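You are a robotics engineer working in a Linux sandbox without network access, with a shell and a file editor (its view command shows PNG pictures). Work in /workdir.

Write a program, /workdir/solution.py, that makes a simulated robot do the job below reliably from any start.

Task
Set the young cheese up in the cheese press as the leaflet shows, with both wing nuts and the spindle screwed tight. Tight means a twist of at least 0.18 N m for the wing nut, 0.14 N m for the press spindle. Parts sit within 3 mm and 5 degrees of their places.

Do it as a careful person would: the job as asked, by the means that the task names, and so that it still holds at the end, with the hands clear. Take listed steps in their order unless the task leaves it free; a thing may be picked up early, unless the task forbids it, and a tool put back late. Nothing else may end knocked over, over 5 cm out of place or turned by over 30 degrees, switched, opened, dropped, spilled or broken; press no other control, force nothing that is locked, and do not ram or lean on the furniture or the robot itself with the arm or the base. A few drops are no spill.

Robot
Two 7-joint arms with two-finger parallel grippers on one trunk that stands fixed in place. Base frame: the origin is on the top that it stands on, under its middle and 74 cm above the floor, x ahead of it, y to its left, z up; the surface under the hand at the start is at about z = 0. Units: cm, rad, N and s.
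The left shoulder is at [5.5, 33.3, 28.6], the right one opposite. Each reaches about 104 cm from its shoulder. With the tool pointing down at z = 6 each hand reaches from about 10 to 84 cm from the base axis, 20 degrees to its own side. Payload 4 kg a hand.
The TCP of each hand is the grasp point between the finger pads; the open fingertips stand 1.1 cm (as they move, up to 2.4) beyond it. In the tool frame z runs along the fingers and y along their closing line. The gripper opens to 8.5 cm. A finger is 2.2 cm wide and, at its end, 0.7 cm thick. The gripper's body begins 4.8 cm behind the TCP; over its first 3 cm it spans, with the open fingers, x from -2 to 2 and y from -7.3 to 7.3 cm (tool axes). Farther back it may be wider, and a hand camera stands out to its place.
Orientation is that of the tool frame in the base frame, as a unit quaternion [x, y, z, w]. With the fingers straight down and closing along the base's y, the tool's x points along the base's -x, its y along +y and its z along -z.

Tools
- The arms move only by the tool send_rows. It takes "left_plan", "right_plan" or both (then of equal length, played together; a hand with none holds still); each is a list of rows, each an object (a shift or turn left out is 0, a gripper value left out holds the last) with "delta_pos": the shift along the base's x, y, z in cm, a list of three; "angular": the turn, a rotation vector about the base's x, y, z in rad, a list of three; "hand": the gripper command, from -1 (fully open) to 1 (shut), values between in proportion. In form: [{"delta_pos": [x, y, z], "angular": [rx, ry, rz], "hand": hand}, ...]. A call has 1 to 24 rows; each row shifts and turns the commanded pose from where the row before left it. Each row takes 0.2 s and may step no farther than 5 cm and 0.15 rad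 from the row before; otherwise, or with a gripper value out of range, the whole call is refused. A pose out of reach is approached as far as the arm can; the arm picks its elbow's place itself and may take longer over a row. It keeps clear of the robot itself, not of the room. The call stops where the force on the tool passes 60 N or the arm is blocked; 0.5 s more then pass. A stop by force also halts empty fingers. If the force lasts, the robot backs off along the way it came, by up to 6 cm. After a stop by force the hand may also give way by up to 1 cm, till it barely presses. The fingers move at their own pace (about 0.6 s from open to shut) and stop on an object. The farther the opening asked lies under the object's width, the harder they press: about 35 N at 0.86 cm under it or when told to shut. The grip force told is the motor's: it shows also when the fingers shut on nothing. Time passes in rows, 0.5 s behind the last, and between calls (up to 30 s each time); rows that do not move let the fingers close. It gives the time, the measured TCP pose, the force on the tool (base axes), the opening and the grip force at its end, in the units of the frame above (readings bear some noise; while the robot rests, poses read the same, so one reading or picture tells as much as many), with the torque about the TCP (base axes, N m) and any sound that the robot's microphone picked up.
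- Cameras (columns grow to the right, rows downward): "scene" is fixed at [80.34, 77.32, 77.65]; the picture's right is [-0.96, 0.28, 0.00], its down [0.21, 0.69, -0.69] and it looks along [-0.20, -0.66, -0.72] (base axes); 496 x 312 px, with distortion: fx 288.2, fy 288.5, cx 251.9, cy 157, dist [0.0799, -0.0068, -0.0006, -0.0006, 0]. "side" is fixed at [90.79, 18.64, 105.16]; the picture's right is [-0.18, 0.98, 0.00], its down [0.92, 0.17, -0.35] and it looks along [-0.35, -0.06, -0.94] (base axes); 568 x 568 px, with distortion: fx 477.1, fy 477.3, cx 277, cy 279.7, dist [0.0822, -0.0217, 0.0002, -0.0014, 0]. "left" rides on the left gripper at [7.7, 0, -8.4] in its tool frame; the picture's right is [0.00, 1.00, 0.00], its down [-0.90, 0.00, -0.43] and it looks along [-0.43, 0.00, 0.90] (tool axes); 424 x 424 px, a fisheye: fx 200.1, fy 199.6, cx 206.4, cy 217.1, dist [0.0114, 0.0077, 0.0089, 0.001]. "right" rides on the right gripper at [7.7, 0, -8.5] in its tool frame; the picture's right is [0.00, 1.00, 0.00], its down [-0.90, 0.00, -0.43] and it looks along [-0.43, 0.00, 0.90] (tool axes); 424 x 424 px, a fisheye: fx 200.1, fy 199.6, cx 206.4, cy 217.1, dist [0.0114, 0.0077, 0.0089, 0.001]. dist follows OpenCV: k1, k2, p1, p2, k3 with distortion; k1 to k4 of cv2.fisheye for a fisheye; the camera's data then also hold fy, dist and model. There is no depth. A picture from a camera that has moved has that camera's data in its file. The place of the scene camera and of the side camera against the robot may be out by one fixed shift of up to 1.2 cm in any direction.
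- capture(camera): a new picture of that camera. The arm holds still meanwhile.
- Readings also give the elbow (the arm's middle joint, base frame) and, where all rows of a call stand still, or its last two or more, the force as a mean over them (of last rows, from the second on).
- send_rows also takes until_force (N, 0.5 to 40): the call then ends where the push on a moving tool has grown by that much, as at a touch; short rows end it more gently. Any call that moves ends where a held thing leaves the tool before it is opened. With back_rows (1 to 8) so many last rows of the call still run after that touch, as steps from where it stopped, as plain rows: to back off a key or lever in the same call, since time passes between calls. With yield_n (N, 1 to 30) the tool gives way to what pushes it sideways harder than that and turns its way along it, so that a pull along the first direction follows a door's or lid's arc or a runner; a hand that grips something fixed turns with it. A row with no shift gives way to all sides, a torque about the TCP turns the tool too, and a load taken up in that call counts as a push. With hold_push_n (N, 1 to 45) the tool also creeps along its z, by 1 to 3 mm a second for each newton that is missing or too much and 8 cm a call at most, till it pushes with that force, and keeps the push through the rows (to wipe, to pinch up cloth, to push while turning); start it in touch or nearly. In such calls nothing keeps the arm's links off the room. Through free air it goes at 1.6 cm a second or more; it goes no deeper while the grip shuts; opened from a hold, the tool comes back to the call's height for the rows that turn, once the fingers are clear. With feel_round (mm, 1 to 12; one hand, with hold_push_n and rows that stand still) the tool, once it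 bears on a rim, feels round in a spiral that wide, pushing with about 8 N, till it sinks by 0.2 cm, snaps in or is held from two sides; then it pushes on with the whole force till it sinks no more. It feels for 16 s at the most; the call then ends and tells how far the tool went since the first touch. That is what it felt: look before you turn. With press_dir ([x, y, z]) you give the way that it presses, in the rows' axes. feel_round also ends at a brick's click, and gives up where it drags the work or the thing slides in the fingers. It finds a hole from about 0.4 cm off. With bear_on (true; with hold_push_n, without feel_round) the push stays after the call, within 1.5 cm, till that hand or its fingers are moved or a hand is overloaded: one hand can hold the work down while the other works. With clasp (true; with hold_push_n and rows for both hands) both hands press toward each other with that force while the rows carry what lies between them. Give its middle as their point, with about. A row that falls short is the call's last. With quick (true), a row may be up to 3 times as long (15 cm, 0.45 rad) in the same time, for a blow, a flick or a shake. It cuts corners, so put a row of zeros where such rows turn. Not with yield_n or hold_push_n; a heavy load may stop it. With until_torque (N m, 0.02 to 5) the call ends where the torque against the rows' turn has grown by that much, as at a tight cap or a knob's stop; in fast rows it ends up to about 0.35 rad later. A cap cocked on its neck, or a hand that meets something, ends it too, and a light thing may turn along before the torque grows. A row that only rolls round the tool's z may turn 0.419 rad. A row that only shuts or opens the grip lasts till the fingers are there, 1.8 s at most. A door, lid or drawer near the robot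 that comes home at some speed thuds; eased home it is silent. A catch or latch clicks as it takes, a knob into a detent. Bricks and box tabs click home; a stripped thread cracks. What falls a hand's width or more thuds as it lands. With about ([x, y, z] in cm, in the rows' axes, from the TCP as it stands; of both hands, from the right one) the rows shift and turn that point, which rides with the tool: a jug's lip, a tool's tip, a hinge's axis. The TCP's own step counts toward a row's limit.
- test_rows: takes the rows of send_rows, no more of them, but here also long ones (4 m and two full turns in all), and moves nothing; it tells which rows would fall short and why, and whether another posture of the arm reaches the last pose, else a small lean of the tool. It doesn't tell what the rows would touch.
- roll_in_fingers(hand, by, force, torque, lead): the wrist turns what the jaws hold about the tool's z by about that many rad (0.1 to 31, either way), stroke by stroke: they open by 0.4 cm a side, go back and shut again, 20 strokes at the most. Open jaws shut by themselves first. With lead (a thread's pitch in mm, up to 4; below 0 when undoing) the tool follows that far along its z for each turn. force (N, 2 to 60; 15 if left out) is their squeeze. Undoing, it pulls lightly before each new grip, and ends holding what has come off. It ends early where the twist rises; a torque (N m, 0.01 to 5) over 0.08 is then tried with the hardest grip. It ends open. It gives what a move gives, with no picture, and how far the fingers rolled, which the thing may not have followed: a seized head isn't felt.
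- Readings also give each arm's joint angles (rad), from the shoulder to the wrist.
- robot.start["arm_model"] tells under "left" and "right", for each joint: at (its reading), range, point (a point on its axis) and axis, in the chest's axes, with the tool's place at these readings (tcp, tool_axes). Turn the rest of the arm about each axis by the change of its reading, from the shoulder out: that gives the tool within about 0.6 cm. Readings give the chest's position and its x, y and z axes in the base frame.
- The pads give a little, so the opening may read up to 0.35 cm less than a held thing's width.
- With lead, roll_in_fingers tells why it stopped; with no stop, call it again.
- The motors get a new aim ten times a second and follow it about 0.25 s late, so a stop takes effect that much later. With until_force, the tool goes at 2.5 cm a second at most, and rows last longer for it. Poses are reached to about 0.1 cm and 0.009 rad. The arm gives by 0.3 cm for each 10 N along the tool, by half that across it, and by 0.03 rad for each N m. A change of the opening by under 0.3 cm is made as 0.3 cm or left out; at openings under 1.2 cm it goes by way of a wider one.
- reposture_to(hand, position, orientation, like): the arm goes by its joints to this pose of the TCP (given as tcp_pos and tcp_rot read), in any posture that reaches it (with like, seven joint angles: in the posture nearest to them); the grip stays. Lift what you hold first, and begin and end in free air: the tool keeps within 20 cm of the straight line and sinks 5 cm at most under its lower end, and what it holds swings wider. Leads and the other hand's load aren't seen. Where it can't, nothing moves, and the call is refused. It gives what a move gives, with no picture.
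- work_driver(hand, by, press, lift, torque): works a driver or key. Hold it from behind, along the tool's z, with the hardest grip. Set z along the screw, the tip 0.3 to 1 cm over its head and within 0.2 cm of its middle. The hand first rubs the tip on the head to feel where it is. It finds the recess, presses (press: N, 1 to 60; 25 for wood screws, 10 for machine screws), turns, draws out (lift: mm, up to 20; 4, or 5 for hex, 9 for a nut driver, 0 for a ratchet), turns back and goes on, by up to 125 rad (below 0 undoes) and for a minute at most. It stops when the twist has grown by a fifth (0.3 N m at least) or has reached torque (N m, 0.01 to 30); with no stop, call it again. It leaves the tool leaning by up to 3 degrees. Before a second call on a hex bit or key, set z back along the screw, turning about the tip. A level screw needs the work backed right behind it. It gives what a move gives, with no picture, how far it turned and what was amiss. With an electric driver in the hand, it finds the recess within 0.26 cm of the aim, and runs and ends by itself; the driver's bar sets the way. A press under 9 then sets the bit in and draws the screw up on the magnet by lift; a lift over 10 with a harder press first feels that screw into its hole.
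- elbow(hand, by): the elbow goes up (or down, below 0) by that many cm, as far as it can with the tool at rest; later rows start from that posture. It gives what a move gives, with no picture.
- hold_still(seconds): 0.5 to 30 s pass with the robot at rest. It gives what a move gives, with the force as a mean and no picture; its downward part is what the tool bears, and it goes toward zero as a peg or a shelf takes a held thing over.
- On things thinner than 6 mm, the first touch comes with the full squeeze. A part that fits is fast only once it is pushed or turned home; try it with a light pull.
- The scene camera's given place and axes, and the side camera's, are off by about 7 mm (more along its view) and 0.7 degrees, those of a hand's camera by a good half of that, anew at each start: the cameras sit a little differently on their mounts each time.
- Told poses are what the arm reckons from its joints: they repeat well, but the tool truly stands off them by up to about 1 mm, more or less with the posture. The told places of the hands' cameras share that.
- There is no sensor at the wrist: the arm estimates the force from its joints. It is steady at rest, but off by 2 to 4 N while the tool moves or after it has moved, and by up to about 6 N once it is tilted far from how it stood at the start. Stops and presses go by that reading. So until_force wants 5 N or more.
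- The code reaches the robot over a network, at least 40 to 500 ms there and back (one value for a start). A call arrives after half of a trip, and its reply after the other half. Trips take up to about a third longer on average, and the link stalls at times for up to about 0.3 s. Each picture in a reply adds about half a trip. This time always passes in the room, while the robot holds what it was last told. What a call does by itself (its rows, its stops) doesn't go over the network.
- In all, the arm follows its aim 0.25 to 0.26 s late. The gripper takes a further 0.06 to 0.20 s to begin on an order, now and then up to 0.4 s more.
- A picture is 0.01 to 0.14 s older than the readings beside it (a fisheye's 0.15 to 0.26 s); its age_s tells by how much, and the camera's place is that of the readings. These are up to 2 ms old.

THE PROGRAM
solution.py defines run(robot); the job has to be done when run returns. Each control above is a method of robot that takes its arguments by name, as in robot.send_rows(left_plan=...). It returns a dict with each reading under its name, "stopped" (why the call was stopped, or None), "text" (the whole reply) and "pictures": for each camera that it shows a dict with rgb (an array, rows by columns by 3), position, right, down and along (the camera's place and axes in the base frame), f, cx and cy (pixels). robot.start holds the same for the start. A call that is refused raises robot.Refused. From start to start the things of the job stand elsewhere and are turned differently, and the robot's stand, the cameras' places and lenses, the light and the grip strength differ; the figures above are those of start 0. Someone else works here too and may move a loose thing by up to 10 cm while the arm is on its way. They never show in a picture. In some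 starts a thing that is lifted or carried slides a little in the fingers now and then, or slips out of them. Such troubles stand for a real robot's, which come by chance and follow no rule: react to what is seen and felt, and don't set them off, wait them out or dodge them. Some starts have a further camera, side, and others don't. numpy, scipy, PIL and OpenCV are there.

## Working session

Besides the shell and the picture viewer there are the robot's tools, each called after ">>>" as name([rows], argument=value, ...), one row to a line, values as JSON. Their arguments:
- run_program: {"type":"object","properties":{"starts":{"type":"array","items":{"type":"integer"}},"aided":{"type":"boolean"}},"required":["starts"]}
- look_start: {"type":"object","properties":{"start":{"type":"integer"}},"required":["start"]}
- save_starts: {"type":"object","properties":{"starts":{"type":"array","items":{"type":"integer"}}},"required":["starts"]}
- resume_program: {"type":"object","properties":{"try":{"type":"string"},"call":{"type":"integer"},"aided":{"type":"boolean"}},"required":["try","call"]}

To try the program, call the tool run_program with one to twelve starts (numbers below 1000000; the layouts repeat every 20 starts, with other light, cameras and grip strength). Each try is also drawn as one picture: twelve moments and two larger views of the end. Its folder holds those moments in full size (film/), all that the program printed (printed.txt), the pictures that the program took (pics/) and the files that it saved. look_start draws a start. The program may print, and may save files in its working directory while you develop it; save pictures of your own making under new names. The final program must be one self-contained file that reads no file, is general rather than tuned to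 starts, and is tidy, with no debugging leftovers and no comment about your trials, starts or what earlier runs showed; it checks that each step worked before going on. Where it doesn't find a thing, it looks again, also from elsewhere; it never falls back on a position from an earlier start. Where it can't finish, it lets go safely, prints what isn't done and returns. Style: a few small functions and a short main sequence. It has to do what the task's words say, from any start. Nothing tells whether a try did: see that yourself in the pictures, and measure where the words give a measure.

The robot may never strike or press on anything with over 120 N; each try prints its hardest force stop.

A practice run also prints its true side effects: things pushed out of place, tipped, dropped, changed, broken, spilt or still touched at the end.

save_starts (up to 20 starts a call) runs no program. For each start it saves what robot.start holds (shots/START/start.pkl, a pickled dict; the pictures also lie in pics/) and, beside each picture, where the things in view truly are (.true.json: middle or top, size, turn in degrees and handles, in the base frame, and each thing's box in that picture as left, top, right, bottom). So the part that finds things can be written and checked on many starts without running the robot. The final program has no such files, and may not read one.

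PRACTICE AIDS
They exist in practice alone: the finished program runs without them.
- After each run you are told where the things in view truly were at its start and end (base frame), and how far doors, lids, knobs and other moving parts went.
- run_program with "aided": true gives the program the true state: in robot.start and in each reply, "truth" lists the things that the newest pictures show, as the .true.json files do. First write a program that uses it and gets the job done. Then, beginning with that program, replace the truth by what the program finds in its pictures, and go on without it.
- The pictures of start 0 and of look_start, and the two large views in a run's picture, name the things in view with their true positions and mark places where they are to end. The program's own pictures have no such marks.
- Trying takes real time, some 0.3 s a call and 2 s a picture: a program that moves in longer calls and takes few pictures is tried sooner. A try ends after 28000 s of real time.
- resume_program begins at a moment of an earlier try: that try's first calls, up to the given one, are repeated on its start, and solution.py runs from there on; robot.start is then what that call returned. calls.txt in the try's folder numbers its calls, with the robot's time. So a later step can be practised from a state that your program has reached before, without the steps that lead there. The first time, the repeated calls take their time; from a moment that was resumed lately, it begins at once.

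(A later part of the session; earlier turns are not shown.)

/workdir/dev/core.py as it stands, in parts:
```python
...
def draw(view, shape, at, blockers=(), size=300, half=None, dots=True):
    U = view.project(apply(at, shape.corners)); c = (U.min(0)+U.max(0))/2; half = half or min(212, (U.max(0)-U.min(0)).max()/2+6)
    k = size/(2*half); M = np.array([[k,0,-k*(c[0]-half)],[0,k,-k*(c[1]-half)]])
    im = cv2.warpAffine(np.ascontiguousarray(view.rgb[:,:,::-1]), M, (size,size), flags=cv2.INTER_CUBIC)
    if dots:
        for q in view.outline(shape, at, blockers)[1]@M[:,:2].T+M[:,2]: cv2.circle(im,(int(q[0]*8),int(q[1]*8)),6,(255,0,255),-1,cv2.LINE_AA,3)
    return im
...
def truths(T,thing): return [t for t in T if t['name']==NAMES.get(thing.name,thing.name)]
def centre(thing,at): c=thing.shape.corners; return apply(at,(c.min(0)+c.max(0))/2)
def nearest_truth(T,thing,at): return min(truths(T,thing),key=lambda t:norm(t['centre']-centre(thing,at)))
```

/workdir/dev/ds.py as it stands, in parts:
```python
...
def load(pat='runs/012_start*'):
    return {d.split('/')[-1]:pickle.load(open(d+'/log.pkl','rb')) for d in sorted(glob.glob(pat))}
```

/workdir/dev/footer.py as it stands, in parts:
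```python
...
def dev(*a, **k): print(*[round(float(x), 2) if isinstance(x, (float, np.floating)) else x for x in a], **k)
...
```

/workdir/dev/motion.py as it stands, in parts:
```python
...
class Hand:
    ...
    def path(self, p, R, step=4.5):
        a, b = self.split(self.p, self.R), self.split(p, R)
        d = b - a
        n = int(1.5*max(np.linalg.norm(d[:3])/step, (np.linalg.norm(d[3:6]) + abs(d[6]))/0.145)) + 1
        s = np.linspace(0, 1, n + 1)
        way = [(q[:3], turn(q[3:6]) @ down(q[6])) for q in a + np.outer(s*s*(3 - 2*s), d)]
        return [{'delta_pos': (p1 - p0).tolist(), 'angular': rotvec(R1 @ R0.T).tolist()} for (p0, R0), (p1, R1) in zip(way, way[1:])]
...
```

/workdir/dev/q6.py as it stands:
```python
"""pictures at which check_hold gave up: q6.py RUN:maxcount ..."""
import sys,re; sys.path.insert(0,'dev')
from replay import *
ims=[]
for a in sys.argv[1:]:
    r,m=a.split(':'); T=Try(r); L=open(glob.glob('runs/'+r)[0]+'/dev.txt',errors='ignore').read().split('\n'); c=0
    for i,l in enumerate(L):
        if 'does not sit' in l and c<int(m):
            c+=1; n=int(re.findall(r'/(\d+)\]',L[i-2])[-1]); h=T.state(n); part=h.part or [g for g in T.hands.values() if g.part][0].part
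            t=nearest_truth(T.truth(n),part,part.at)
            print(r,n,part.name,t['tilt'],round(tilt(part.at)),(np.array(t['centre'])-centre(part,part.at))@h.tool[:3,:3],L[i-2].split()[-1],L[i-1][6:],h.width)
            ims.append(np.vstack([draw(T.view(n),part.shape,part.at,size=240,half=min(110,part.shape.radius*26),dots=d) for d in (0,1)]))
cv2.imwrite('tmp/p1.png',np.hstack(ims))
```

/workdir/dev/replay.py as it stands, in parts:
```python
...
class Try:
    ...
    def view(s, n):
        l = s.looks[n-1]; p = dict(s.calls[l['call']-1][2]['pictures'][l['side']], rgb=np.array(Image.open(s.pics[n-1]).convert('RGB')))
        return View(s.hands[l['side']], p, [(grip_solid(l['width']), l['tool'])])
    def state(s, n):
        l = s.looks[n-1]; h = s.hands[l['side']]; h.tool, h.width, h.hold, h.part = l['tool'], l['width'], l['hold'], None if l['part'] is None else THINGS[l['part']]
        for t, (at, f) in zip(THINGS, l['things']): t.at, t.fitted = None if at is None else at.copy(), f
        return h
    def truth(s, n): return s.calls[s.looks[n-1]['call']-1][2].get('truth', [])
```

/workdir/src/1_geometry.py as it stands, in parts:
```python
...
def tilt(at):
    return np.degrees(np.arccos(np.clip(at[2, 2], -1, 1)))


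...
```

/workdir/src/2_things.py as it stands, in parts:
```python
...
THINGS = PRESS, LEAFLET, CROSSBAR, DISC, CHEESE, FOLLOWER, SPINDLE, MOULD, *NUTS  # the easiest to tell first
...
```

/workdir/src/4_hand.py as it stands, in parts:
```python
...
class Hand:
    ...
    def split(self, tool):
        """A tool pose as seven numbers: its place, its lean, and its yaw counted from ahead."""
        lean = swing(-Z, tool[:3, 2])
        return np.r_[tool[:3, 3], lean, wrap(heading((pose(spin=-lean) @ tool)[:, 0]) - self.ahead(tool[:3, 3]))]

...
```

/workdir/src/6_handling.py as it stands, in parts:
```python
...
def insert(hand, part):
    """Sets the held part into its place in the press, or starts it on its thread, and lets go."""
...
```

```bash
cd /workdir; export OMP_NUM_THREADS=1; cat > dev/r1.py <<'E'
"""r1.py RUN shot shot ... : crops about the part named"""
import sys; sys.path.insert(0,'dev')
from replay import *
T=Try(sys.argv[1]); part=eval(sys.argv[2]); ims=[]
for n in map(int,sys.argv[3:]):
    h=T.state(n); ts=truths(T.truth(n),part)
    t=min(ts,key=lambda t:norm(t['centre']-centre(part,part.at))) if ts else None
    print(n,h.side,h.tool[:3,3],h.width,centre(part,part.at),round(tilt(part.at)),t and (t['centre'],t['tilt']))
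    ims.append(draw(T.view(n),part.shape,part.at,size=330,half=110,dots=True))
while len(ims)%4: ims.append(ims[0]*0)
cv2.imwrite('tmp/p1.png',np.vstack([np.hstack(ims[i:i+4]) for i in range(0,len(ims),4)]))
E
python3 dev/r1.py 027_start63 DISC 30 31 32 40
```

```text
30 right [ 57.19 -19.8    7.16] 7.2 [ 57.37 -19.55   0.53] 3 ([57.3, -19.4, 0.4], 0)
31 right [ 57.37 -19.66   2.33] 7.24 [ 57.38 -19.56   0.46] 1 ([57.3, -19.4, 0.4], 0)
32 right [49.97 -4.18 19.25] 5.44 [49.69 -3.72 16.96] 0 ([57.4, -19.5, 0.4], 0)
40 right [ 57.46 -19.76   2.25] 7.33 [ 57.43 -19.66   0.43] 0 ([57.4, -19.5, 0.4], 0)
```

View /workdir/tmp/p1.png

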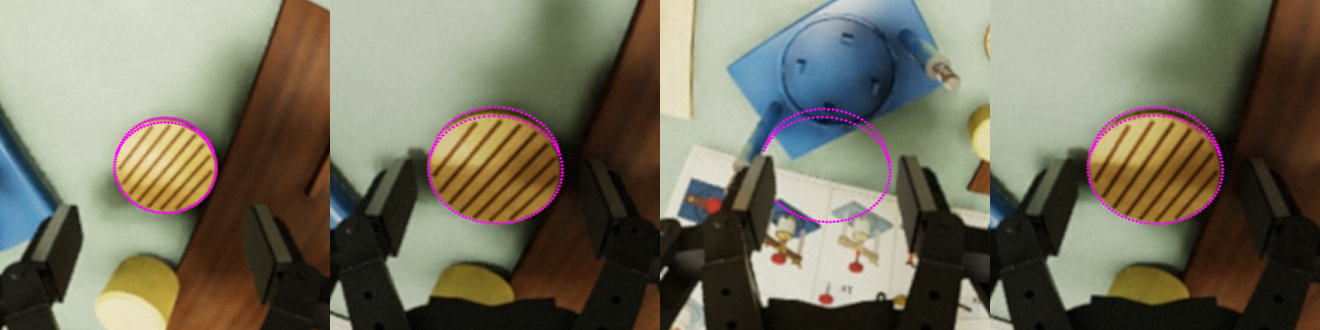

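```bash
cd /workdir; for r in 60 62 65; do echo "=== $r"; grep -E "Trying|roomiest wing|closed wing|in place\? wing|Gave" runs/027_start$r/dev.txt | uniq | sed -e 's/Trying the wing nut again: /!! /' -e 's/roomiest wing nut/ room/' -e 's/in place? wing nut/@/' -e 's/closed wing nut/ closed/' | cut -c1-100 | awk '{printf "%s |", $0} /!!/{print ""}' | tr -s ' ' | cut -c1-260; done
```

```text
=== 60
Trying the mould again: DROP |Trying the mould again: the mould slipped out of the fingers |Trying the cheese again: DROP |Trying the crossbar again: the crossbar does not sit right in the fingers |@ [ 47.38 -9.45 -13.11] 1.8 | room 10 3.74 1.8 [58.12 52.07 3.
@ [ 18.61 3.71 -13.91] 1.3 | room 2 0.26 1.8 [41.78 25.38 2.71 -0.19 -0.01 0. 1.87] | closed 1.8 |!! DROP |
@ [ 18.66 0.49 -13.86] 2.9 | room 1 0.9 1.8 [44.94 25.27 2.7 -0.3 -0.04 0. 1.86] | closed 1.8 | room 19 0.85 1.8 [43.95 6.55 17.17 -0.23 0.29 0. 1.28] |!! row 1 steps farther than a row can; nothing moved |
@ [ 19.14 -17.36 -13.94] 0.9 | room 10 2.92 1.8 [62.81 23.15 2.71 -0. 0.02 0. 1.05] | closed 1.8 | room 19 1.0 1.8 [43.34 6.12 17.38 -0. 0.01 0. 1.56] |@ [-0.03 -0. 0.59] 1.1 | room 2 2.01 4.0 [43.14 6.07 17.64 0. -0. 0. 1.56] |@ [-0.02 0. -0.19] 1.1 |@ [ 10.6
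@ [ 5.93 -3.08 -14.01] 128.8 | room 59 0.63 2.2 [49.1 25.59 2.7 0.04 0.15 -0. -0.08] |!! the hand met something on its way to the wing nut |
@ [ 5.92 -3.06 -13.96] 128.8 | room 39 1.39 4.0 [48.71 25.69 2.55 -0.15 -0.02 0. -1.26] | closed 1.8 |!! the fingers read 1.8 cm on the wing nut |
@ [ 5.67 -3.05 -14.06] 128.2 | room 36 1.03 3.4 [49.18 25.24 2.53 -0.13 0.07 0. 1.25] |!! the hand met something on its way to the wing nut |
@ [ 5.82 -3.08 -14.08] 129.7 | room 60 0.62 2.2 [49.02 25.38 2.62 0.02 0.15 -0. 0.06] |!! the hand met something on its way to the wing nut |
@ [ 5.83 -3.08 -14.05] 129.2 | room 2 0.17 4 [48.88 24.75 2.31 -0.01 0.02 0. -1.1 ] |!! the hand met something on its way to the wing nut |
@ [ 5.83 -3.07 -14.06] 129.6 | room 9 0.48 3.4 [49.18 25.25 2.53 -0.13 0.07 0. 1.24] |!! the hand met something on its way to the wing nut |
@ [ 5.82 -3.09 -14.04] 129.8 |!! the wing nut cannot be gripped properly as it lies |
@ [ 5.67 -3.04 -14.03] 129.7 | room 58 0.47 2.2 [49.03 25.38 2.69 0.02 0.15 -0. 0.07] |!! the hand met something on its way to the wing nut |
@ [ 5.66 -3.02 -14.02] 130.5 | room 37 1.0 3.4 [49.17 25.24 2.55 -0.13 0.07 0. 1.25] |!! the hand met something on its way to the wing nut |
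@ [ 5.68 -3.03 -14.03] 129.8 | room 15 0.56 4.0 [48.64 25.46 2.5 -0.14 -0.04 0. -1.11] | closed 1.8 |!! the fingers read 1.8 cm on the wing nut |
@ [ 5.4 -3.09 -14.11] 130.1 | room 11 0.33 4.0 [48.64 25.15 2.43 -0.14 -0.06 0. -0.99] | closed 1.8 |!! the fingers read 1.8 cm on the wing nut |
@ [ 4.94 -3.92 -14.06] 90.2 | room 37 0.17 3.5 [49.94 24.24 2.45 0. 0. -0. -1.63] | closed 2.08 |!! the fingers read 2.08 cm on the wing nut |
@ [ 4.94 -4.53 -14.05] 91.0 | room 37 1.53 3.5 [50.57 24.5 2.52 -0.15 0.01 0. -1.47] | closed 2.12 |!! the fingers read 2.12 cm on the wing nut |
Gave up: the wing nut could not be fitted. Not done: wing nut, spindle |
=== 62
Trying the draining disc again: DROP |@ [ 48.5 0.56 -13.85] 129.5 | room 2 2.95 4 [48.74 40.09 2.5 -0.01 0.03 0. -1.37] | closed 3.99 | closed 1.8 |!! DROP |
@ [ 3.23 -11.18 -13.83] 94.2 | room 92 2.44 2.2 [54.67 -6.74 2.65 -0. -0. 0. -0.09] | closed 2.01 |!! the wing nut cannot be gripped properly as it lies |
@ [-20.03 -11.78 -13.04] 124.6 | room 2 3.94 4 [ 52.03 -29.48 3.35 -0. 0.01 0. -1.09] | closed 3.99 | closed 1.8 |!! DROP |
@ [ 2.18 -14.11 -13.9 ] 89.2 | room 88 3.04 2.1 [57.5 -8.21 2.71 -0. -0. 0. 1.15] | closed 2.04 |!! the wing nut cannot be gripped properly as it lies |
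@ [ 38.99 -10.47 -13.08] 91.1 | room 143 3.87 2.1 [58.55 28.53 3.54 -0. -0. 0. 0.69] | closed 2.07 |!! the wing nut cannot be gripped properly as it lies |
@ [ 38.88 -10.49 -13.14] 90.3 | room 140 3.81 2.1 [58.57 28.42 3.49 -0. -0. 0. 0.82] | closed 1.95 |!! the wing nut cannot be gripped properly as it lies |
@ [ 39.12 -10.77 -13.09] 91.1 | room 141 3.85 2.1 [58.87 28.63 3.52 -0. -0. 0. 0.84] | closed 2.07 |!! the wing nut cannot be gripped properly as it lies |
@ [ 38.89 -10.25 -13.12] 91.7 | room 143 3.83 2.1 [58.33 28.47 3.5 -0. -0. 0. 0.89] | closed 2.04 |!! the wing nut cannot be gripped properly as it lies |
@ [ 38.55 -10.37 -13.03] 89.4 | room 143 3.91 2.1 [58.62 28.2 3.59 -0. -0. 0. 1.05] | closed 2.07 |!! the wing nut cannot be gripped properly as it lies |
@ [ 38.34 -10.42 -13.07] 88.8 | room 142 3.86 2.1 [58.64 28. 3.54 -0. -0. 0. 1.24] | closed 2.07 |!! the wing nut cannot be gripped properly as it lies |
@ [ 38.35 -10.41 -13.11] 89.6 | room 132 3.82 2.1 [58.64 28.01 3.5 -0. -0. 0. 1.41] | closed 2.07 |!! the wing nut cannot be gripped properly as it lies |
@ [ 38.24 -10.34 -13.07] 85.4 | room 142 3.81 2.2 [58.53 27.93 3.48 0. 0. -0. -1.52] | closed 2.07 |!! the wing nut cannot be gripped properly as it lies |
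@ [ 37.98 -10.28 -13.13] 90.6 | room 142 3.82 2.1 [58.54 27.58 3.49 -0. 0. 0. -1.3 ] | closed 2.07 |!! the wing nut cannot be gripped properly as it lies |
@ [ 37.81 -10.2 -12.94] 85.6 | room 1 2.75 4 [58.91 27.27 3.31 0.18 -0.04 0. 0.31] | closed 2.76 |!! the fingers read 2.76 cm on the wing nut |
Gave up: the wing nut could not be fitted. Not done: wing nut, wing nut, spindle |
=== 65
Trying the draining disc again: DROP |@ [ 11.13 -42.05 -12.9 ] 4.4 | room 10 0.88 1.8 [50.09 42.78 3.75 0.08 -0. 0. 1.49] | closed 1.79 |!! DROP |
@ [ -1.48 -14.99 -13.86] 127.5 | room 2 2.37 4 [56.44 14.02 2.55 0. 0. -0. 1.16] | closed 4.0 | closed 1.79 |!! DROP |
@ [ 6.24 -17.78 -13.74] 2.7 | room 16 0.54 2.8 [49.26 18.2 2.71 -0. 0. 0. -0.41] | closed 1.66 |!! the wing nut cannot be gripped properly as it lies |
@ [ 4.48 -29.61 -12.92] 2.2 | room 5 3.92 1.8 [53.62 29.32 3.73 -0.02 -0.03 0. -0.26] | closed 1.79 | room 19 1.0 1.8 [51.2 -0.56 17.36 -0.01 0.01 0. 1.45] |@ [-0.01 0.07 0.72] 1.0 | room 2 1.82 4.0 [51.2 -0.57 17.77 -0. -0. 0. 1.51] |@ [0.06 0.07 0.04] 2.0 |@
@ [ -6.96 -10.58 -13.86] 91.4 | room 88 2.65 2.1 [46.74 11.42 2.75 -0. -0. 0. 1.54] | closed 1.95 |!! the wing nut cannot be gripped properly as it lies |
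@ [-10.24 -28.75 -12.76] 85.1 | room 1 3.82 4 [53.73 28.58 3.51 0.02 0.09 -0. -0.39] | closed 4.0 | closed 1.79 |!! DROP |
@ [ -5.24 -8.11 -14. ] 86.0 | room 8 0.46 3.5 [44.91 9.37 2.45 -0. -0. 0. 0.69] | closed 1.22 |!! the fingers read 1.22 cm on the wing nut |
@ [ -5.92 -9.11 -13.95] 90.6 | room 46 1.55 2.1 [45.38 10.06 2.67 -0. -0. 0. 2.05] | closed 2.08 |!! the wing nut cannot be gripped properly as it lies |
@ [ -8.68 -28.89 -13.01] 88.3 | room 1 2.71 4 [53.11 28.95 3.28 -0.19 -0.02 0. 0.05] |!! the hand met something on its way to the wing nut |
@ [ -8.71 -28.84 -13.05] 85.8 | room 103 1.91 2.2 [52.59 28.63 3.5 0. 0. -0. -1.55] | closed 2.08 |!! the wing nut cannot be gripped properly as it lies |
@ [ 1.37 -20.9 -13.26] 96.9 | room 1 2.46 4 [41.58 23.36 3.04 -0.2 0.05 0. 0.03] |!! the hand met something on its way to the wing nut |
@ [ 1.41 -20.73 -13.11] 90.6 | room 130 3.84 2.1 [41.05 23.2 3.51 0. 0. -0. -1.51] | closed 2.08 |!! the wing nut cannot be gripped properly as it lies |
@ [ -8.41 -29.46 -12.94] 92.9 | room 1 3.34 4 [53.2 29.39 3.39 -0.11 0.04 0. -0.26] |!! the hand met something on its way to the wing nut |
@ [ -8.45 -29.4 -13.09] 90.1 | room 102 1.99 2.1 [52.65 29.32 3.53 -0. -0. 0. 1.28] | closed 1.95 |!! the wing nut cannot be gripped properly as it lies |
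@ [ 1.94 -20.83 -13.08] 88.6 | room 119 3.85 2.1 [40.55 23.4 3.52 -0. -0. 0. 1.39] | closed 1.95 |!! the wing nut cannot be gripped properly as it lies |
@ [ 2.17 -20.8 -13.16] 90.0 | room 118 3.78 2.1 [40.44 23.36 3.46 -0. -0. 0. 1.35] | closed 2.08 |!! the wing nut slipped out of the fingers |
@ [ 1.65 -20.09 -13.06] 129.7 | room 1 3.88 4 [41.15 22.38 3.31 0.01 -0. 0. -0.09] | closed 4.0 | closed 1.79 | room 19 1.0 1.8 [37.6 2.67 17.33 0.01 0.03 -0. 1.52] |Gave up: the wing nut could not be fitted. Not done: wing nut, spindle |
```

```bash
cd /workdir; grep -n "closed wing nut 2.07" -B8 -A6 runs/027_start62/dev.txt | sed -n 1,34p | cut -c1-200; cat > dev/l3.py <<'E'
import pickle,sys,numpy as np
from scipy.spatial.transform import Rotation as R
np.set_printoptions(suppress=True,precision=2,linewidth=170)
L=pickle.load(open('runs/'+sys.argv[1]+'/log.pkl','rb')); side=sys.argv[2]
for i,(n,k,r) in enumerate(L['calls'],1):
    if isinstance(r,str) or n=='capture': continue
    if int(sys.argv[3])<=i<=int(sys.argv[4]):
        rows=k.get(side+'_plan',[])
        if n=='send_rows' and not rows: continue
        M=R.from_quat(r[side+'_tcp_rot']).as_matrix()
        print(i,n[:4],len(rows),np.array(r[side+'_tcp_pos']),'z',M[:,2],'y',M[:,1],'F',np.array(r[side+'_force']).round(0),'w',r[side+'_grip_width'],r[side+'_finger_force'],(r['stopped'] or '')[28:50])
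E
```

```text
202-[577/119][580/120][583/121]  guess wing nut [57.95 29.38  1.73] 91 0.57
203-in place? wing nut [ 38.99 -10.47 -13.08] 91.1
204-in place? wing nut [ 38.99 -10.47 -13.08] 91.1
205-roomiest wing nut 143 3.87 2.1 [58.55 28.53  3.54 -0.   -0.    0.    0.69]
206-[589/122]  recheck wing nut [-0.01 -0.02  0.03] 91.5 0.56
207-  last view 0.53
208-[592/123]  recheck wing nut [ 0.02 -0.01  0.02] 91.1 0.58
209-  last view 0.64
210:closed wing nut 2.07
211-Trying the wing nut again: the wing nut cannot be gripped properly as it lies
212-[610/124][613/125][616/126]  guess wing nut [57.87 29.2   1.65] 90 0.58
213-in place? wing nut [ 38.88 -10.49 -13.14] 90.3
214-in place? wing nut [ 38.88 -10.49 -13.14] 90.3
215-roomiest wing nut 140 3.81 2.1 [58.57 28.42  3.49 -0.   -0.    0.    0.82]
216-[623/127]  recheck wing nut [-0.03 -0.02  0.04] 90.4 0.55
--
222-[644/129][647/130][650/131]  guess wing nut [58.16 29.4   1.71] 91 0.52
223-in place? wing nut [ 39.12 -10.77 -13.09] 91.1
224-in place? wing nut [ 39.12 -10.77 -13.09] 91.1
225-roomiest wing nut 141 3.85 2.1 [58.87 28.63  3.52 -0.   -0.    0.    0.84]
226-[657/132]  recheck wing nut [ 0.02 -0.03  0.05] 93.1 0.46
227-  last view 0.24
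228-[660/133]  recheck wing nut [-0.01 -0.03  0.06] 93.6 0.49
229-  last view 0.57
230:closed wing nut 2.07
231-Trying the wing nut again: the wing nut cannot be gripped properly as it lies
232-[678/134][681/135][684/136]  guess wing nut [57.68 29.16  2.43] 110 0.38
233-  guess wing nut [45.6  23.54  3.52] 171 0.26
234-  guess wing nut [57.57 29.19  1.7 ] 92 0.57
235-in place? wing nut [ 38.89 -10.25 -13.12] 91.7
236-in place? wing nut [ 38.89 -10.25 -13.12] 91.7
--
255-[761/153][764/154][767/155]  guess wing nut [57.77 28.81  1.75] 89 0.57
256-in place? wing nut [ 38.55 -10.37 -13.03] 89.4
```

```bash
cd /workdir; python3 dev/l3.py 027_start62 left 588 608; export OMP_NUM_THREADS=1; python3 dev/r1.py 027_start62 'NUTS[0]' 122 123 127 128; cat > dev/r2.py <<'E'
import sys; sys.path.insert(0,'dev')
from replay import *
T=Try(sys.argv[1])
for i in range(int(sys.argv[2]),int(sys.argv[3])):
    r=T.calls[i-1][2]
    if isinstance(r,dict) and 'truth' in r: print(i,[(t['centre'],t['tilt']) for t in r['truth'] if t['name']==sys.argv[4]])
E
python3 dev/r2.py 027_start62 590 612 'wing nut' | uniq -f1
```

```text
588 hold 0 [58.53 28.49  8.57] z [ 0.  0. -1.] y [ 0.57 -0.82 -0.  ] F [-2. -0. -0.] w 3.51 0.1 
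590 send 9 [58.49 28.48  3.52] z [ 0.04  0.03 -1.  ] y [ 0.56 -0.83  0.  ] F [-1.  1.  1.] w 3.51 0.1 
591 hold 0 [58.51 28.48  3.55] z [ 0.04  0.03 -1.  ] y [ 0.56 -0.83  0.  ] F [-1.  1.  1.] w 3.51 0.1 
593 send 2 [58.51 28.49  3.55] z [ 0.04  0.03 -1.  ] y [ 0.56 -0.83  0.  ] F [-1.  2.  1.] w 2.07 21.9 
594 send 11 [58.52 28.51  9.6 ] z [ 0.04  0.03 -1.  ] y [ 0.56 -0.83  0.  ] F [-2. -0. -2.] w 2.07 21.8 
597 send 3 [58.47 28.51 13.16] z [ 0.04  0.03 -1.  ] y [ 0.56 -0.83  0.  ] F [-2.  1. -1.] w 2.07 21.9 
598 send 9 [59.84 27.61 13.2 ] z [-0.45  0.31 -0.84] y [ 0.51 -0.69 -0.52] F [-1.  3. -2.] w 2.07 21.1 
599 send 24 [59.89 27.58  4.42] z [-0.45  0.31 -0.84] y [ 0.51 -0.69 -0.52] F [-0.  2. -1.] w 2.07 22.1 
600 send 10 [59.97 27.59  3.78] z [-0.45  0.31 -0.84] y [ 0.51 -0.69 -0.52] F [1. 2. 1.] w 2.07 21.9 : the force on the too
601 send 2 [59.86 27.6   4.21] z [-0.45  0.31 -0.84] y [ 0.51 -0.69 -0.52] F [ 1.  2. -2.] w 2.07 21.1 
602 send 2 [59.87 27.59  4.23] z [-0.45  0.31 -0.84] y [ 0.51 -0.69 -0.52] F [ 1.  2. -1.] w 3.09 0.1 
603 send 8 [62.59 25.77  9.22] z [-0.45  0.31 -0.84] y [ 0.51 -0.69 -0.52] F [-0.  1. -1.] w 3.09 0.1 
605 send 2 [62.59 25.76  9.22] z [-0.45  0.31 -0.84] y [ 0.51 -0.69 -0.52] F [-0.  1. -1.] w 8.52 0.1 
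606 send 3 [62.61 25.8  13.7 ] z [-0.35  0.29 -0.89] y [ 0.54 -0.71 -0.45] F [-1.  1. -1.] w 8.52 0.1 
607 send 20 [59.01 28.12 13.66] z [-0.01  0.   -1.  ] y [ 0.95  0.32 -0.01] F [-3.  0. -1.] w 8.52 0.0 
608 send 2 [58.96 28.11 11.14] z [ 0. -0. -1.] y [0.95 0.32 0.  ] F [-1.  1. -0.] w 8.52 0.1 
122 left [58.53 28.49  8.57] 3.51 [58.55 28.52  1.71] 91 ([58.5, 28.4, 1.7], 90)
123 left [58.51 28.48  3.55] 3.51 [58.54 28.51  1.73] 91 ([58.5, 28.4, 1.7], 90)
127 left [58.58 28.5   8.47] 3.48 [58.57 28.42  1.64] 90 ([58.5, 28.3, 1.7], 90)
128 left [58.39 28.27  3.54] 3.48 [58.54 28.39  1.68] 90 ([58.5, 28.3, 1.7], 90)
590 [([45.9, 14.7, 1.9], 0), ([58.5, 28.4, 1.7], 90)]
594 [([45.9, 14.7, 1.9], 0), ([58.5, 28.4, 7.7], 90)]
597 [([45.9, 14.7, 1.9], 0), ([58.4, 28.4, 11.3], 90)]
598 [([45.9, 14.7, 1.9], 0), ([58.9, 28.0, 11.6], 122)]
599 [([45.9, 14.7, 1.9], 0), ([58.9, 28.0, 2.8], 122)]
600 [([45.9, 14.7, 1.8], 0), ([59.0, 28.0, 2.2], 122)]
601 [([45.9, 14.7, 1.9], 0), ([58.9, 28.0, 2.6], 122)]
602 [([45.9, 14.7, 1.9], 0), ([58.5, 28.3, 1.7], 90)]
```

```bash
cd /workdir; grep -nE "crossbar|spindle|Gave" runs/027_start61/dev.txt | grep -vE "guess" | uniq -f1 | sed -n '1,60p' | cut -c1-150; grep -c stroke runs/027_start61/dev.txt
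```

```text
103:in place? crossbar [ 23.15  25.42 -11.4 ] 0.9
104:roomiest crossbar 10 3.9 3.2 [59.68 43.08  3.51  0.01  0.01 -0.    1.05]
105:[298/65]  recheck crossbar [-0.01 -0.01 -0.  ] 1.7 0.63
107:[301/66]  recheck crossbar [ 0.01 -0.01  0.01] 1.3 0.63
109:closed crossbar 3.2
110:Trying the crossbar again: DROP
112:  in press crossbar [-0.2   0.14  0.03] 3.1 0.12
117:  in press crossbar [-0.15  0.08 -0.08] 0.7 0.1
119:in place? crossbar [ -1.69   7.75 -10.7 ] 7.2
120:roomiest crossbar 6 0.18 3.2 [40.51 19.5   4.19 -0.12 -0.04  0.    1.47]
121:[338/73]  recheck crossbar [ 0.03 -0.01  0.06] 7.4 0.66
123:[341/74]  recheck crossbar [0.   0.   0.05] 7.2 0.66
125:closed crossbar 3.2
126:roomiest crossbar 2 1.96 3.2 [44.37 12.23 15.04 -0.    0.    0.    0.79]
129:Trying the crossbar again: the crossbar does not sit right in the fingers
131:in place? crossbar [ 16.79  14.15 -11.4 ] 4.0
132:roomiest crossbar 5 3.59 3.2 [56.57 30.43  3.5   0.07  0.01 -0.    0.24]
133:[374/79]  recheck crossbar [-0.   -0.01  0.  ] 4.2 0.66
135:[377/80]  recheck crossbar [-0.01 -0.02  0.  ] 3.8 0.64
137:closed crossbar 3.2
138:roomiest crossbar 2 1.87 3.2 [44.42 12.3  14.9   0.01  0.01 -0.    0.79]
146:lowered crossbar False 0.07
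148:  in press crossbar [ 0.05  0.07 -0.01] 0.8 0.65
149:in place? crossbar [ 0.06  0.04 -0.01] 0.8
319:in place? spindle [  6.9   31.63 -13.47] 89.4
322:roomiest spindle 4 4.73 0.8 [46.18 45.88  4.53 -0.    0.01  0.    0.  ]
323:[873/168]  recheck spindle [-0.01  0.03  0.06] 89.7 0.67
325:[876/169]  recheck spindle [0.   0.02 0.04] 89.9 0.64
327:closed spindle 0.93
330:Trying the spindle again: the spindle does not sit right in the fingers
332:in place? spindle [ 13.5   14.44 -13.53] 72.8
334:roomiest spindle 8 3.53 0.8 [53.27 32.    3.96 -0.3  -0.01  0.   -1.5 ]
335:[918/175]  recheck spindle [-0.03 -0.01 -0.03] 72.6 0.7
337:[921/176]  recheck spindle [ 0. -0. -0.] 72.4 0.69
339:closed spindle 0.93
342:  recheck spindle [-0.04 -0.11 -0.03] 45.6 0.67
343:[938/179]  recheck spindle [-0.    0.02  0.02] 45.7 0.68
344:[941/180]  recheck spindle [-0.01 -0.02 -0.01] 45.6 0.71
346:closed spindle 4.65
348:Trying the spindle again: DROP
352:in place? spindle [ 14.4   16.94 -13.55] 73.3
354:roomiest spindle 8 3.0 0.8 [54.62 36.85  3.4  -0.28  0.07  0.    1.25]
355:[987/187]  recheck spindle [0.01 0.02 0.05] 73.9 0.67
357:[990/188]  recheck spindle [0.01 0.01 0.03] 74.2 0.65
359:closed spindle 0.93
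362:  recheck spindle [ 0.02 -0.09  0.08] 45.7 0.64
363:[1007/191]  recheck spindle [ 0.01 -0.01 -0.  ] 45.8 0.66
364:[1010/192]  recheck spindle [-0.   -0.06 -0.02] 45.5 0.7
366:closed spindle 4.65
367:roomiest spindle 19 2.09 4.7 [44.34 12.37 19.43  0.   -0.    0.    1.52]
371:  recheck crossbar [-0.01 -0.04 -0.  ] 0.8 0.72
375:  recheck crossbar [ 0.03  0.03 -0.  ] 0.8 0.67
377:lowered spindle False -0.35
378:pulled spindle 0.4
382:  recheck crossbar [-0.05 -0.06 -0.  ] 0.8 0.69
386:  recheck crossbar [ 0.03  0.07 -0.  ] 0.8 0.66
388:lowered spindle False -0.31
389:pulled spindle 0.39
391:  in press spindle [-0.09 -0.08 -0.03] 3.3 0.65
392:in place? spindle [ 0.16  0.17 -0.04] 3.3
289
```

```bash
cd /workdir; sed -n '376,440p' runs/027_start61/dev.txt | cut -c1-150; grep -n "in place? spindle" runs/027_start61/dev.txt | uniq -f1 | cut -c1-80
```

```text
settle [-0.03 -0.02 -0.02] [-0.29 -0.1  -0.53]
lowered spindle False -0.35
pulled spindle 0.4
[1035/195]  held [-0.01 -0.13 -0.03] [-0.15  0.89 -0.5 ] 0.69
  slid [-0.46 -0.06  0.45] [ 0.68 -2.27 -0.37] 0.48
  recheck press [0.03 0.05 0.  ] 0.3 0.77
  recheck crossbar [-0.05 -0.06 -0.  ] 0.8 0.69
[1041/196]  held [-0.    0.11  0.02] [ 0.09 -0.45  0.42] 0.64
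  slid [-0.06  0.1   0.1 ] [ 0.01 -0.88  0.67] 0.62
  recheck press [ 0.02 -0.09  0.  ] 0.3 0.81
  recheck crossbar [ 0.03  0.07 -0.  ] 0.8 0.66
settle [-0.02  0.01  0.01] [0.17 0.14 0.22]
lowered spindle False -0.31
pulled spindle 0.39
[1051/197][1054/198][1057/199]  recheck press [-0.01  0.1   0.  ] 0.2 0.78
  in press spindle [-0.09 -0.08 -0.03] 3.3 0.65
in place? spindle [ 0.16  0.17 -0.04] 3.3
in place? spindle [ 0.16  0.17 -0.04] 3.3
roomiest spindle 7 1.77 4.6 [44.42 12.67 18.92 -0.    0.    0.    1.46]
[1062/200]  recheck spindle [-0.22 -0.26  0.01] 3.3 0.64
  last view 0.63
[1065/201]  recheck spindle [-0.02 -0.03  0.01] 3.6 0.66
  last view 0.73
  stroke 0 [ 0.1  -0.56  0.01] -0.1 -0.14 4.65 False
  stroke 1 [ 0.03 -0.53 -0.02] -0.02 -0.05 4.65 False
  stroke 2 [ 0.05 -0.51  0.01] -0.12 -0.14 4.65 False
  stroke 3 [-0.03 -0.49 -0.08] -0.21 -0.13 4.65 False
  stroke 4 [-0.05 -0.5   0.01] -0.16 -0.05 4.65 False
  stroke 5 [ 0.02 -0.51 -0.01] -0.2 -0.1 4.65 False
  stroke 6 [ 0.02 -0.51  0.04] -0.07 -0.19 4.65 False
  stroke 7 [ 0.01 -0.5   0.03] -0.19 -0.18 4.65 False
  stroke 8 [-0.03 -0.5   0.02] -0.18 -0.23 4.65 False
  stroke 9 [ 0.04 -0.48  0.06] -0.17 -0.18 4.65 False
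  stroke 10 [ 0.   -0.53 -0.02] -0.24 -0.12 4.65 False
  stroke 11 [ 0.04 -0.49  0.02] -0.11 -0.28 4.65 False
  stroke 12 [ 0.   -0.53  0.01] -0.18 -0.24 4.65 False
  stroke 13 [ 0.01 -0.49  0.09] -0.11 -0.13 4.65 False
  stroke 14 [ 0.05 -0.48  0.09] -0.01 -0.03 4.65 False
  stroke 15 [ 0.04 -0.49  0.01] -0.17 -0.18 4.65 False
  stroke 16 [-0.02 -0.49  0.  ] -0.19 -0.08 4.65 False
  stroke 17 [ 0.04 -0.49 -0.01] -0.27 -0.17 4.65 False
  stroke 18 [-0.11 -0.5  -0.02] -0.23 -0.2 4.65 True
    twist 0.03    twist 0.03    twist -0.01    twist 0.13    twist 0.04    twist 0.08  stroke 19 [ 0.05 -0.48  0.  ] -0.19 -0.27 4.6 False
  stroke 20 [ 0.01 -0.44 -0.05] -0.11 -0.26 4.6 False
  stroke 21 [ 0.02 -0.47  0.05] -0.25 -0.33 4.6 False
  stroke 22 [ 0.   -0.45  0.01] -0.22 -0.09 4.65 False
  stroke 23 [ 0.1  -0.46  0.09] -0.2 -0.1 4.6 False
[1124/202][1127/203][1130/204]  recheck press [0.   0.03 0.  ] 0.1 0.8
  in press spindle [-0.13  0.09 -0.03] 0.9 0.67
in place? spindle [-0.08  0.03 -0.03] 0.9
in place? spindle [-0.08  0.03 -0.03] 0.9
roomiest spindle 6 1.53 4.6 [44.22 12.49 18.93  0.    0.   -0.    1.17]
[1136/205]  recheck spindle [-0.06  0.11 -0.  ] 1.1 0.66
  last view 0.65
[1139/206]  recheck spindle [ 0.02 -0.    0.02] 1.0 0.67
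  last view 0.68
  stroke 0 [0.02 0.   0.  ] -0.12 -0.23 4.65 False
  stroke 1 [0.   0.02 0.04] -0.14 -0.24 4.6 False
  stroke 2 [ 0.   -0.04 -0.02] -0.17 -0.16 4.6 False
  stroke 3 [-0.05 -0.05 -0.01] -0.35 -0.22 4.6 False
  stroke 4 [0.   0.03 0.03] -0.1 -0.1 4.6 False
  stroke 5 [-0.04 -0.03 -0.06] -0.2 -0.23 4.6 False
  stroke 6 [-0.05 -0.03  0.07] -0.26 -0.18 4.6 False
  stroke 7 [-0.02 -0.06  0.09] -0.28 -0.23 4.65 False
  stroke 8 [ 0.01 -0.01  0.06] -0.18 -0.3 4.6 False
319:in place? spindle [  6.9   31.63 -13.47] 89.4
332:in place? spindle [ 13.5   14.44 -13.53] 72.8
352:in place? spindle [ 14.4   16.94 -13.55] 73.3
392:in place? spindle [ 0.16  0.17 -0.04] 3.3
425:in place? spindle [-0.08  0.03 -0.03] 0.9
458:in place? spindle [ 0.    0.03 -0.01] 0.5
491:in place? spindle [-0.03 -0.01 -0.02] 0.8
524:in place? spindle [-0.04  0.04 -0.01] 0.8
557:in place? spindle [-0.06  0.03 -0.04] 0.4
590:in place? spindle [-0.06  0.04 -0.03] 0.8
623:in place? spindle [-0.07  0.02 -0.04] 0.6
656:in place? spindle [-0.08 -0.05 -0.05] 0.3
689:in place? spindle [-0.09 -0.02 -0.05] 0.6
722:in place? spindle [-0.05 -0.01 -0.04] 0.6
```

```bash
cd /workdir; export OMP_NUM_THREADS=1; sed -i 's/half=110/half=int(os.environ.get("HALF",110))/' dev/r1.py; HALF=130 python3 dev/r1.py 027_start61 CROSSBAR 65 66 73 74 75 80 81 82; sed -n '126,146p' runs/027_start61/dev.txt | cut -c1-120
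```

```text
65 left [59.72 42.99  8.45] 4.65 [59.66 43.1   1.6 ] 1 ([59.6, 43.0, 1.6], 0)
66 left [59.75 43.09  3.58] 4.65 [59.66 43.09  1.6 ] 2 ([59.6, 43.0, 1.6], 0)
73 left [40.27 20.1   9.09] 4.65 [40.58 19.27  2.3 ] 7 ([40.5, 19.2, 2.4], 173)
74 left [40.53 19.44  4.33] 4.65 [40.6  19.25  2.36] 7 ([40.5, 19.2, 2.4], 173)
75 left [44.45 12.22 20.77] 3.15 [44.43 12.28 18.73] 0 ([44.5, 12.3, 18.7], 179)
80 left [56.58 30.46  3.47] 4.65 [56.55 30.55  1.6 ] 4 ([56.5, 30.4, 1.6], 180)
81 left [44.38 12.31 20.63] 3.15 [44.31 12.31 18.73] 0 ([44.3, 12.3, 18.7], 180)
82 left [44.3  12.25 19.74] 3.15 [44.23 12.27 17.85] 0 ([44.2, 12.3, 17.8], 180)
roomiest crossbar 2 1.96 3.2 [44.37 12.23 15.04 -0.    0.    0.    0.79]
[347/75]  held [0.   0.01 0.19] [ 0.24 -1.15 -0.15] 0.18
  slid [-0.37  0.06  1.42] [ 0.48 34.8  -0.51] 0.29
Trying the crossbar again: the crossbar does not sit right in the fingers
[361/76][364/77][367/78]  guess crossbar [56.54 30.62  0.8 ] 4 0.66
in place? crossbar [ 16.79  14.15 -11.4 ] 4.0
roomiest crossbar 5 3.59 3.2 [56.57 30.43  3.5   0.07  0.01 -0.    0.24]
[374/79]  recheck crossbar [-0.   -0.01  0.  ] 4.2 0.66
  last view 0.64
[377/80]  recheck crossbar [-0.01 -0.02  0.  ] 3.8 0.64
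  last view 0.59
closed crossbar 3.2
roomiest crossbar 2 1.87 3.2 [44.42 12.3  14.9   0.01  0.01 -0.    0.79]
[383/81]  held [-0.   -0.03 -0.01] [ 0.04 -0.02  4.54] 0.61
  slid [-0.82 -0.02  0.89] [-0.02 -9.55  1.39] 0.34
  recheck press [-0.06 -0.01  0.  ] 0.1 0.87
[386/82]  held [ 0.   -0.03  0.06] [-0.19 -0.58  0.12] 0.58
  slid [-0.44 -0.    0.56] [ 0.12 -3.98  0.14] 0.56
  recheck press [ 0.03 -0.    0.  ] 0.1 0.87
settle [0.   0.02 0.  ] [-0.27  0.23  0.36]
lowered crossbar False 0.07
```

View /workdir/tmp/p1.png

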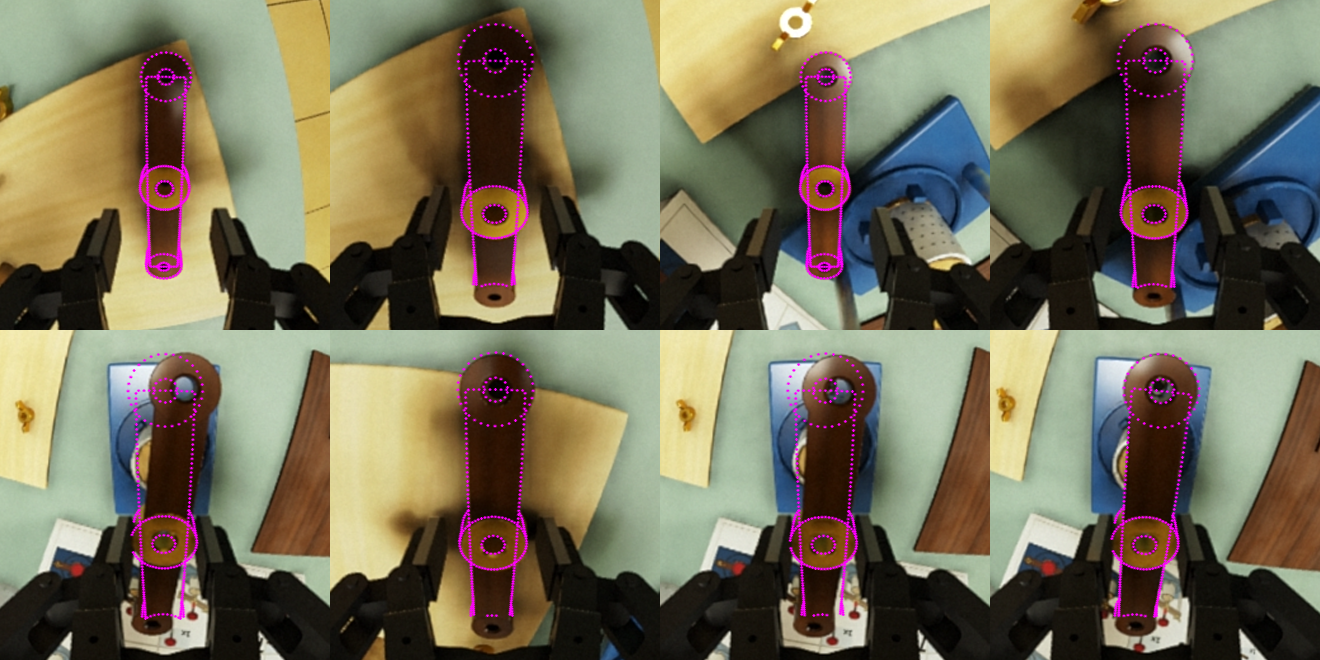

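```bash
cd /workdir; export OMP_NUM_THREADS=1; python3 dev/q6.py 027_start60:1 027_start66:1 027_start71:1; sed -n '327,330p' runs/027_start61/dev.txt | cut -c1-150;  python3 dev/r2.py 027_start61 877 892 'press spindle' | uniq -f1
```

```text
027_start60 88 crossbar 0 0 [ 0.04 -0.01  0.14] 0.24  [-0.73  0.03  0.83] [ 0.23 -5.6  -0.19] 0.21 3.16
closed spindle 0.93
[883/170][890/171]  held [-0.   -0.08 -0.12] [-0.05  0.28  2.2 ] 0.13
  slid [-0.01 -0.01  0.04] [ -1.12 -25.74   0.29] 0.22
Trying the spindle again: the spindle does not sit right in the fingers
877 [([44.2, 45.3, 3.1], 90)]
878 [([44.2, 45.2, 4.5], 117)]
879 [([44.2, 45.3, 17.8], 121)]
880 [([50.2, 25.9, 20.7], 86)]
881 [([52.0, 21.3, 21.6], 76)]
882 [([52.0, 21.4, 21.6], 76)]
883 [([52.0, 21.3, 21.6], 76)]
884 [([52.0, 21.4, 21.6], 76)]
886 [([52.0, 21.3, 21.6], 76)]Traceback (most recent call last):
  File "/workdir/dev/q6.py", line 9, in <module>
    c+=1; n=int(re.findall(r'/(\d+)\]',L[i-2])[-1]); h=T.state(n); part=h.part or [g for g in T.hands.values() if g.part][0].part
                                                                                  ~~~~~~~~~~~~~~~~~~~~~~~~~~~~~~~~~~~~~~~^^^
IndexError: list index out of range
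```

View /workdir/tmp/p1.png

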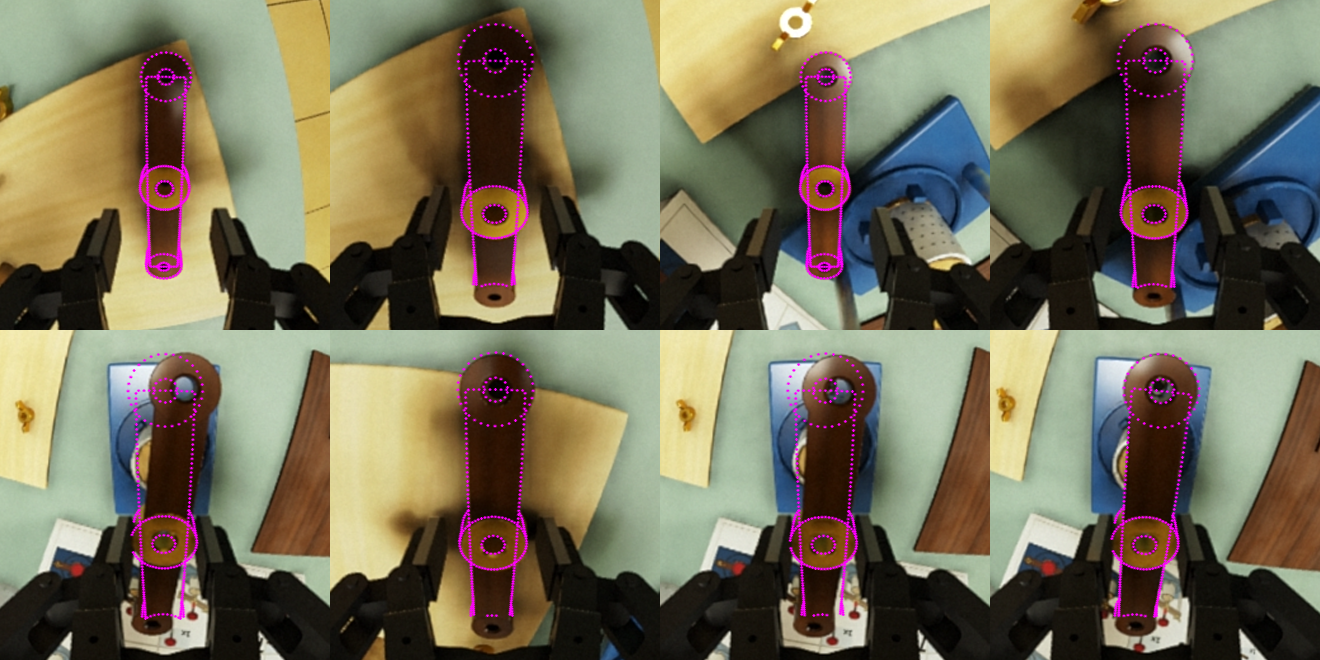

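```bash
cd /workdir; export OMP_NUM_THREADS=1; cat > dev/q6.py <<'E'
"""pictures at which check_hold gave up: q6.py RUN:maxcount ..."""
import sys,re; sys.path.insert(0,'dev')
from replay import *
ims=[]
for a in sys.argv[1:]:
    r,m=a.split(':'); T=Try(r); L=open(glob.glob('runs/'+r)[0]+'/dev.txt',errors='ignore').read().split('\n'); c=0
    for i,l in enumerate(L):
        if 'does not sit' in l and c<int(m):
            c+=1; n=int(re.findall(r'/(\d+)\]',L[i-2])[-1]); h=T.state(n); part=h.part or THINGS[T.looks[n-2]['part']]
            t=nearest_truth(T.truth(n),part,part.at)
            print(r,n,part.name,t['tilt'],round(tilt(part.at)),(np.array(t['centre'])-centre(part,part.at))@h.tool[:3,:3],L[i-2].split()[-1],L[i-1][6:],h.width)
            ims.append(np.vstack([draw(T.view(n),part.shape,part.at,size=300,half=min(130,part.shape.radius*26),dots=d) for d in (0,1)]))
cv2.imwrite('tmp/p1.png',np.hstack(ims))
E
python3 dev/q6.py 027_start60:1 027_start66:1 027_start71:1 027_start61:2
```

```text
027_start60 88 crossbar 0 0 [ 0.04 -0.01  0.14] 0.24  [-0.73  0.03  0.83] [ 0.23 -5.6  -0.19] 0.21 3.16
027_start66 68 follower 58 88 [-0.42  0.66  1.78] 0.25  [-0.29  0.03  0.36] [ 0.4  -0.51 -0.03] 0.36 8.51
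027_start71 152 wing nut 2 0 [ 0.27 -0.08  0.  ] 0.2  [-0.09 -0.01  0.55] [ 0.83  5.92 -2.41] 0.29 1.66
027_start61 75 crossbar 179 0 [0.07 0.01 0.03] 0.18  [-0.37  0.06  1.42] [ 0.48 34.8  -0.51] 0.29 3.15
027_start61 171 spindle 76 45 [ 0.11  1.82 -0.11] 0.13  [-0.01 -0.01  0.04] [ -1.12 -25.74   0.29] 0.22 8.53
```

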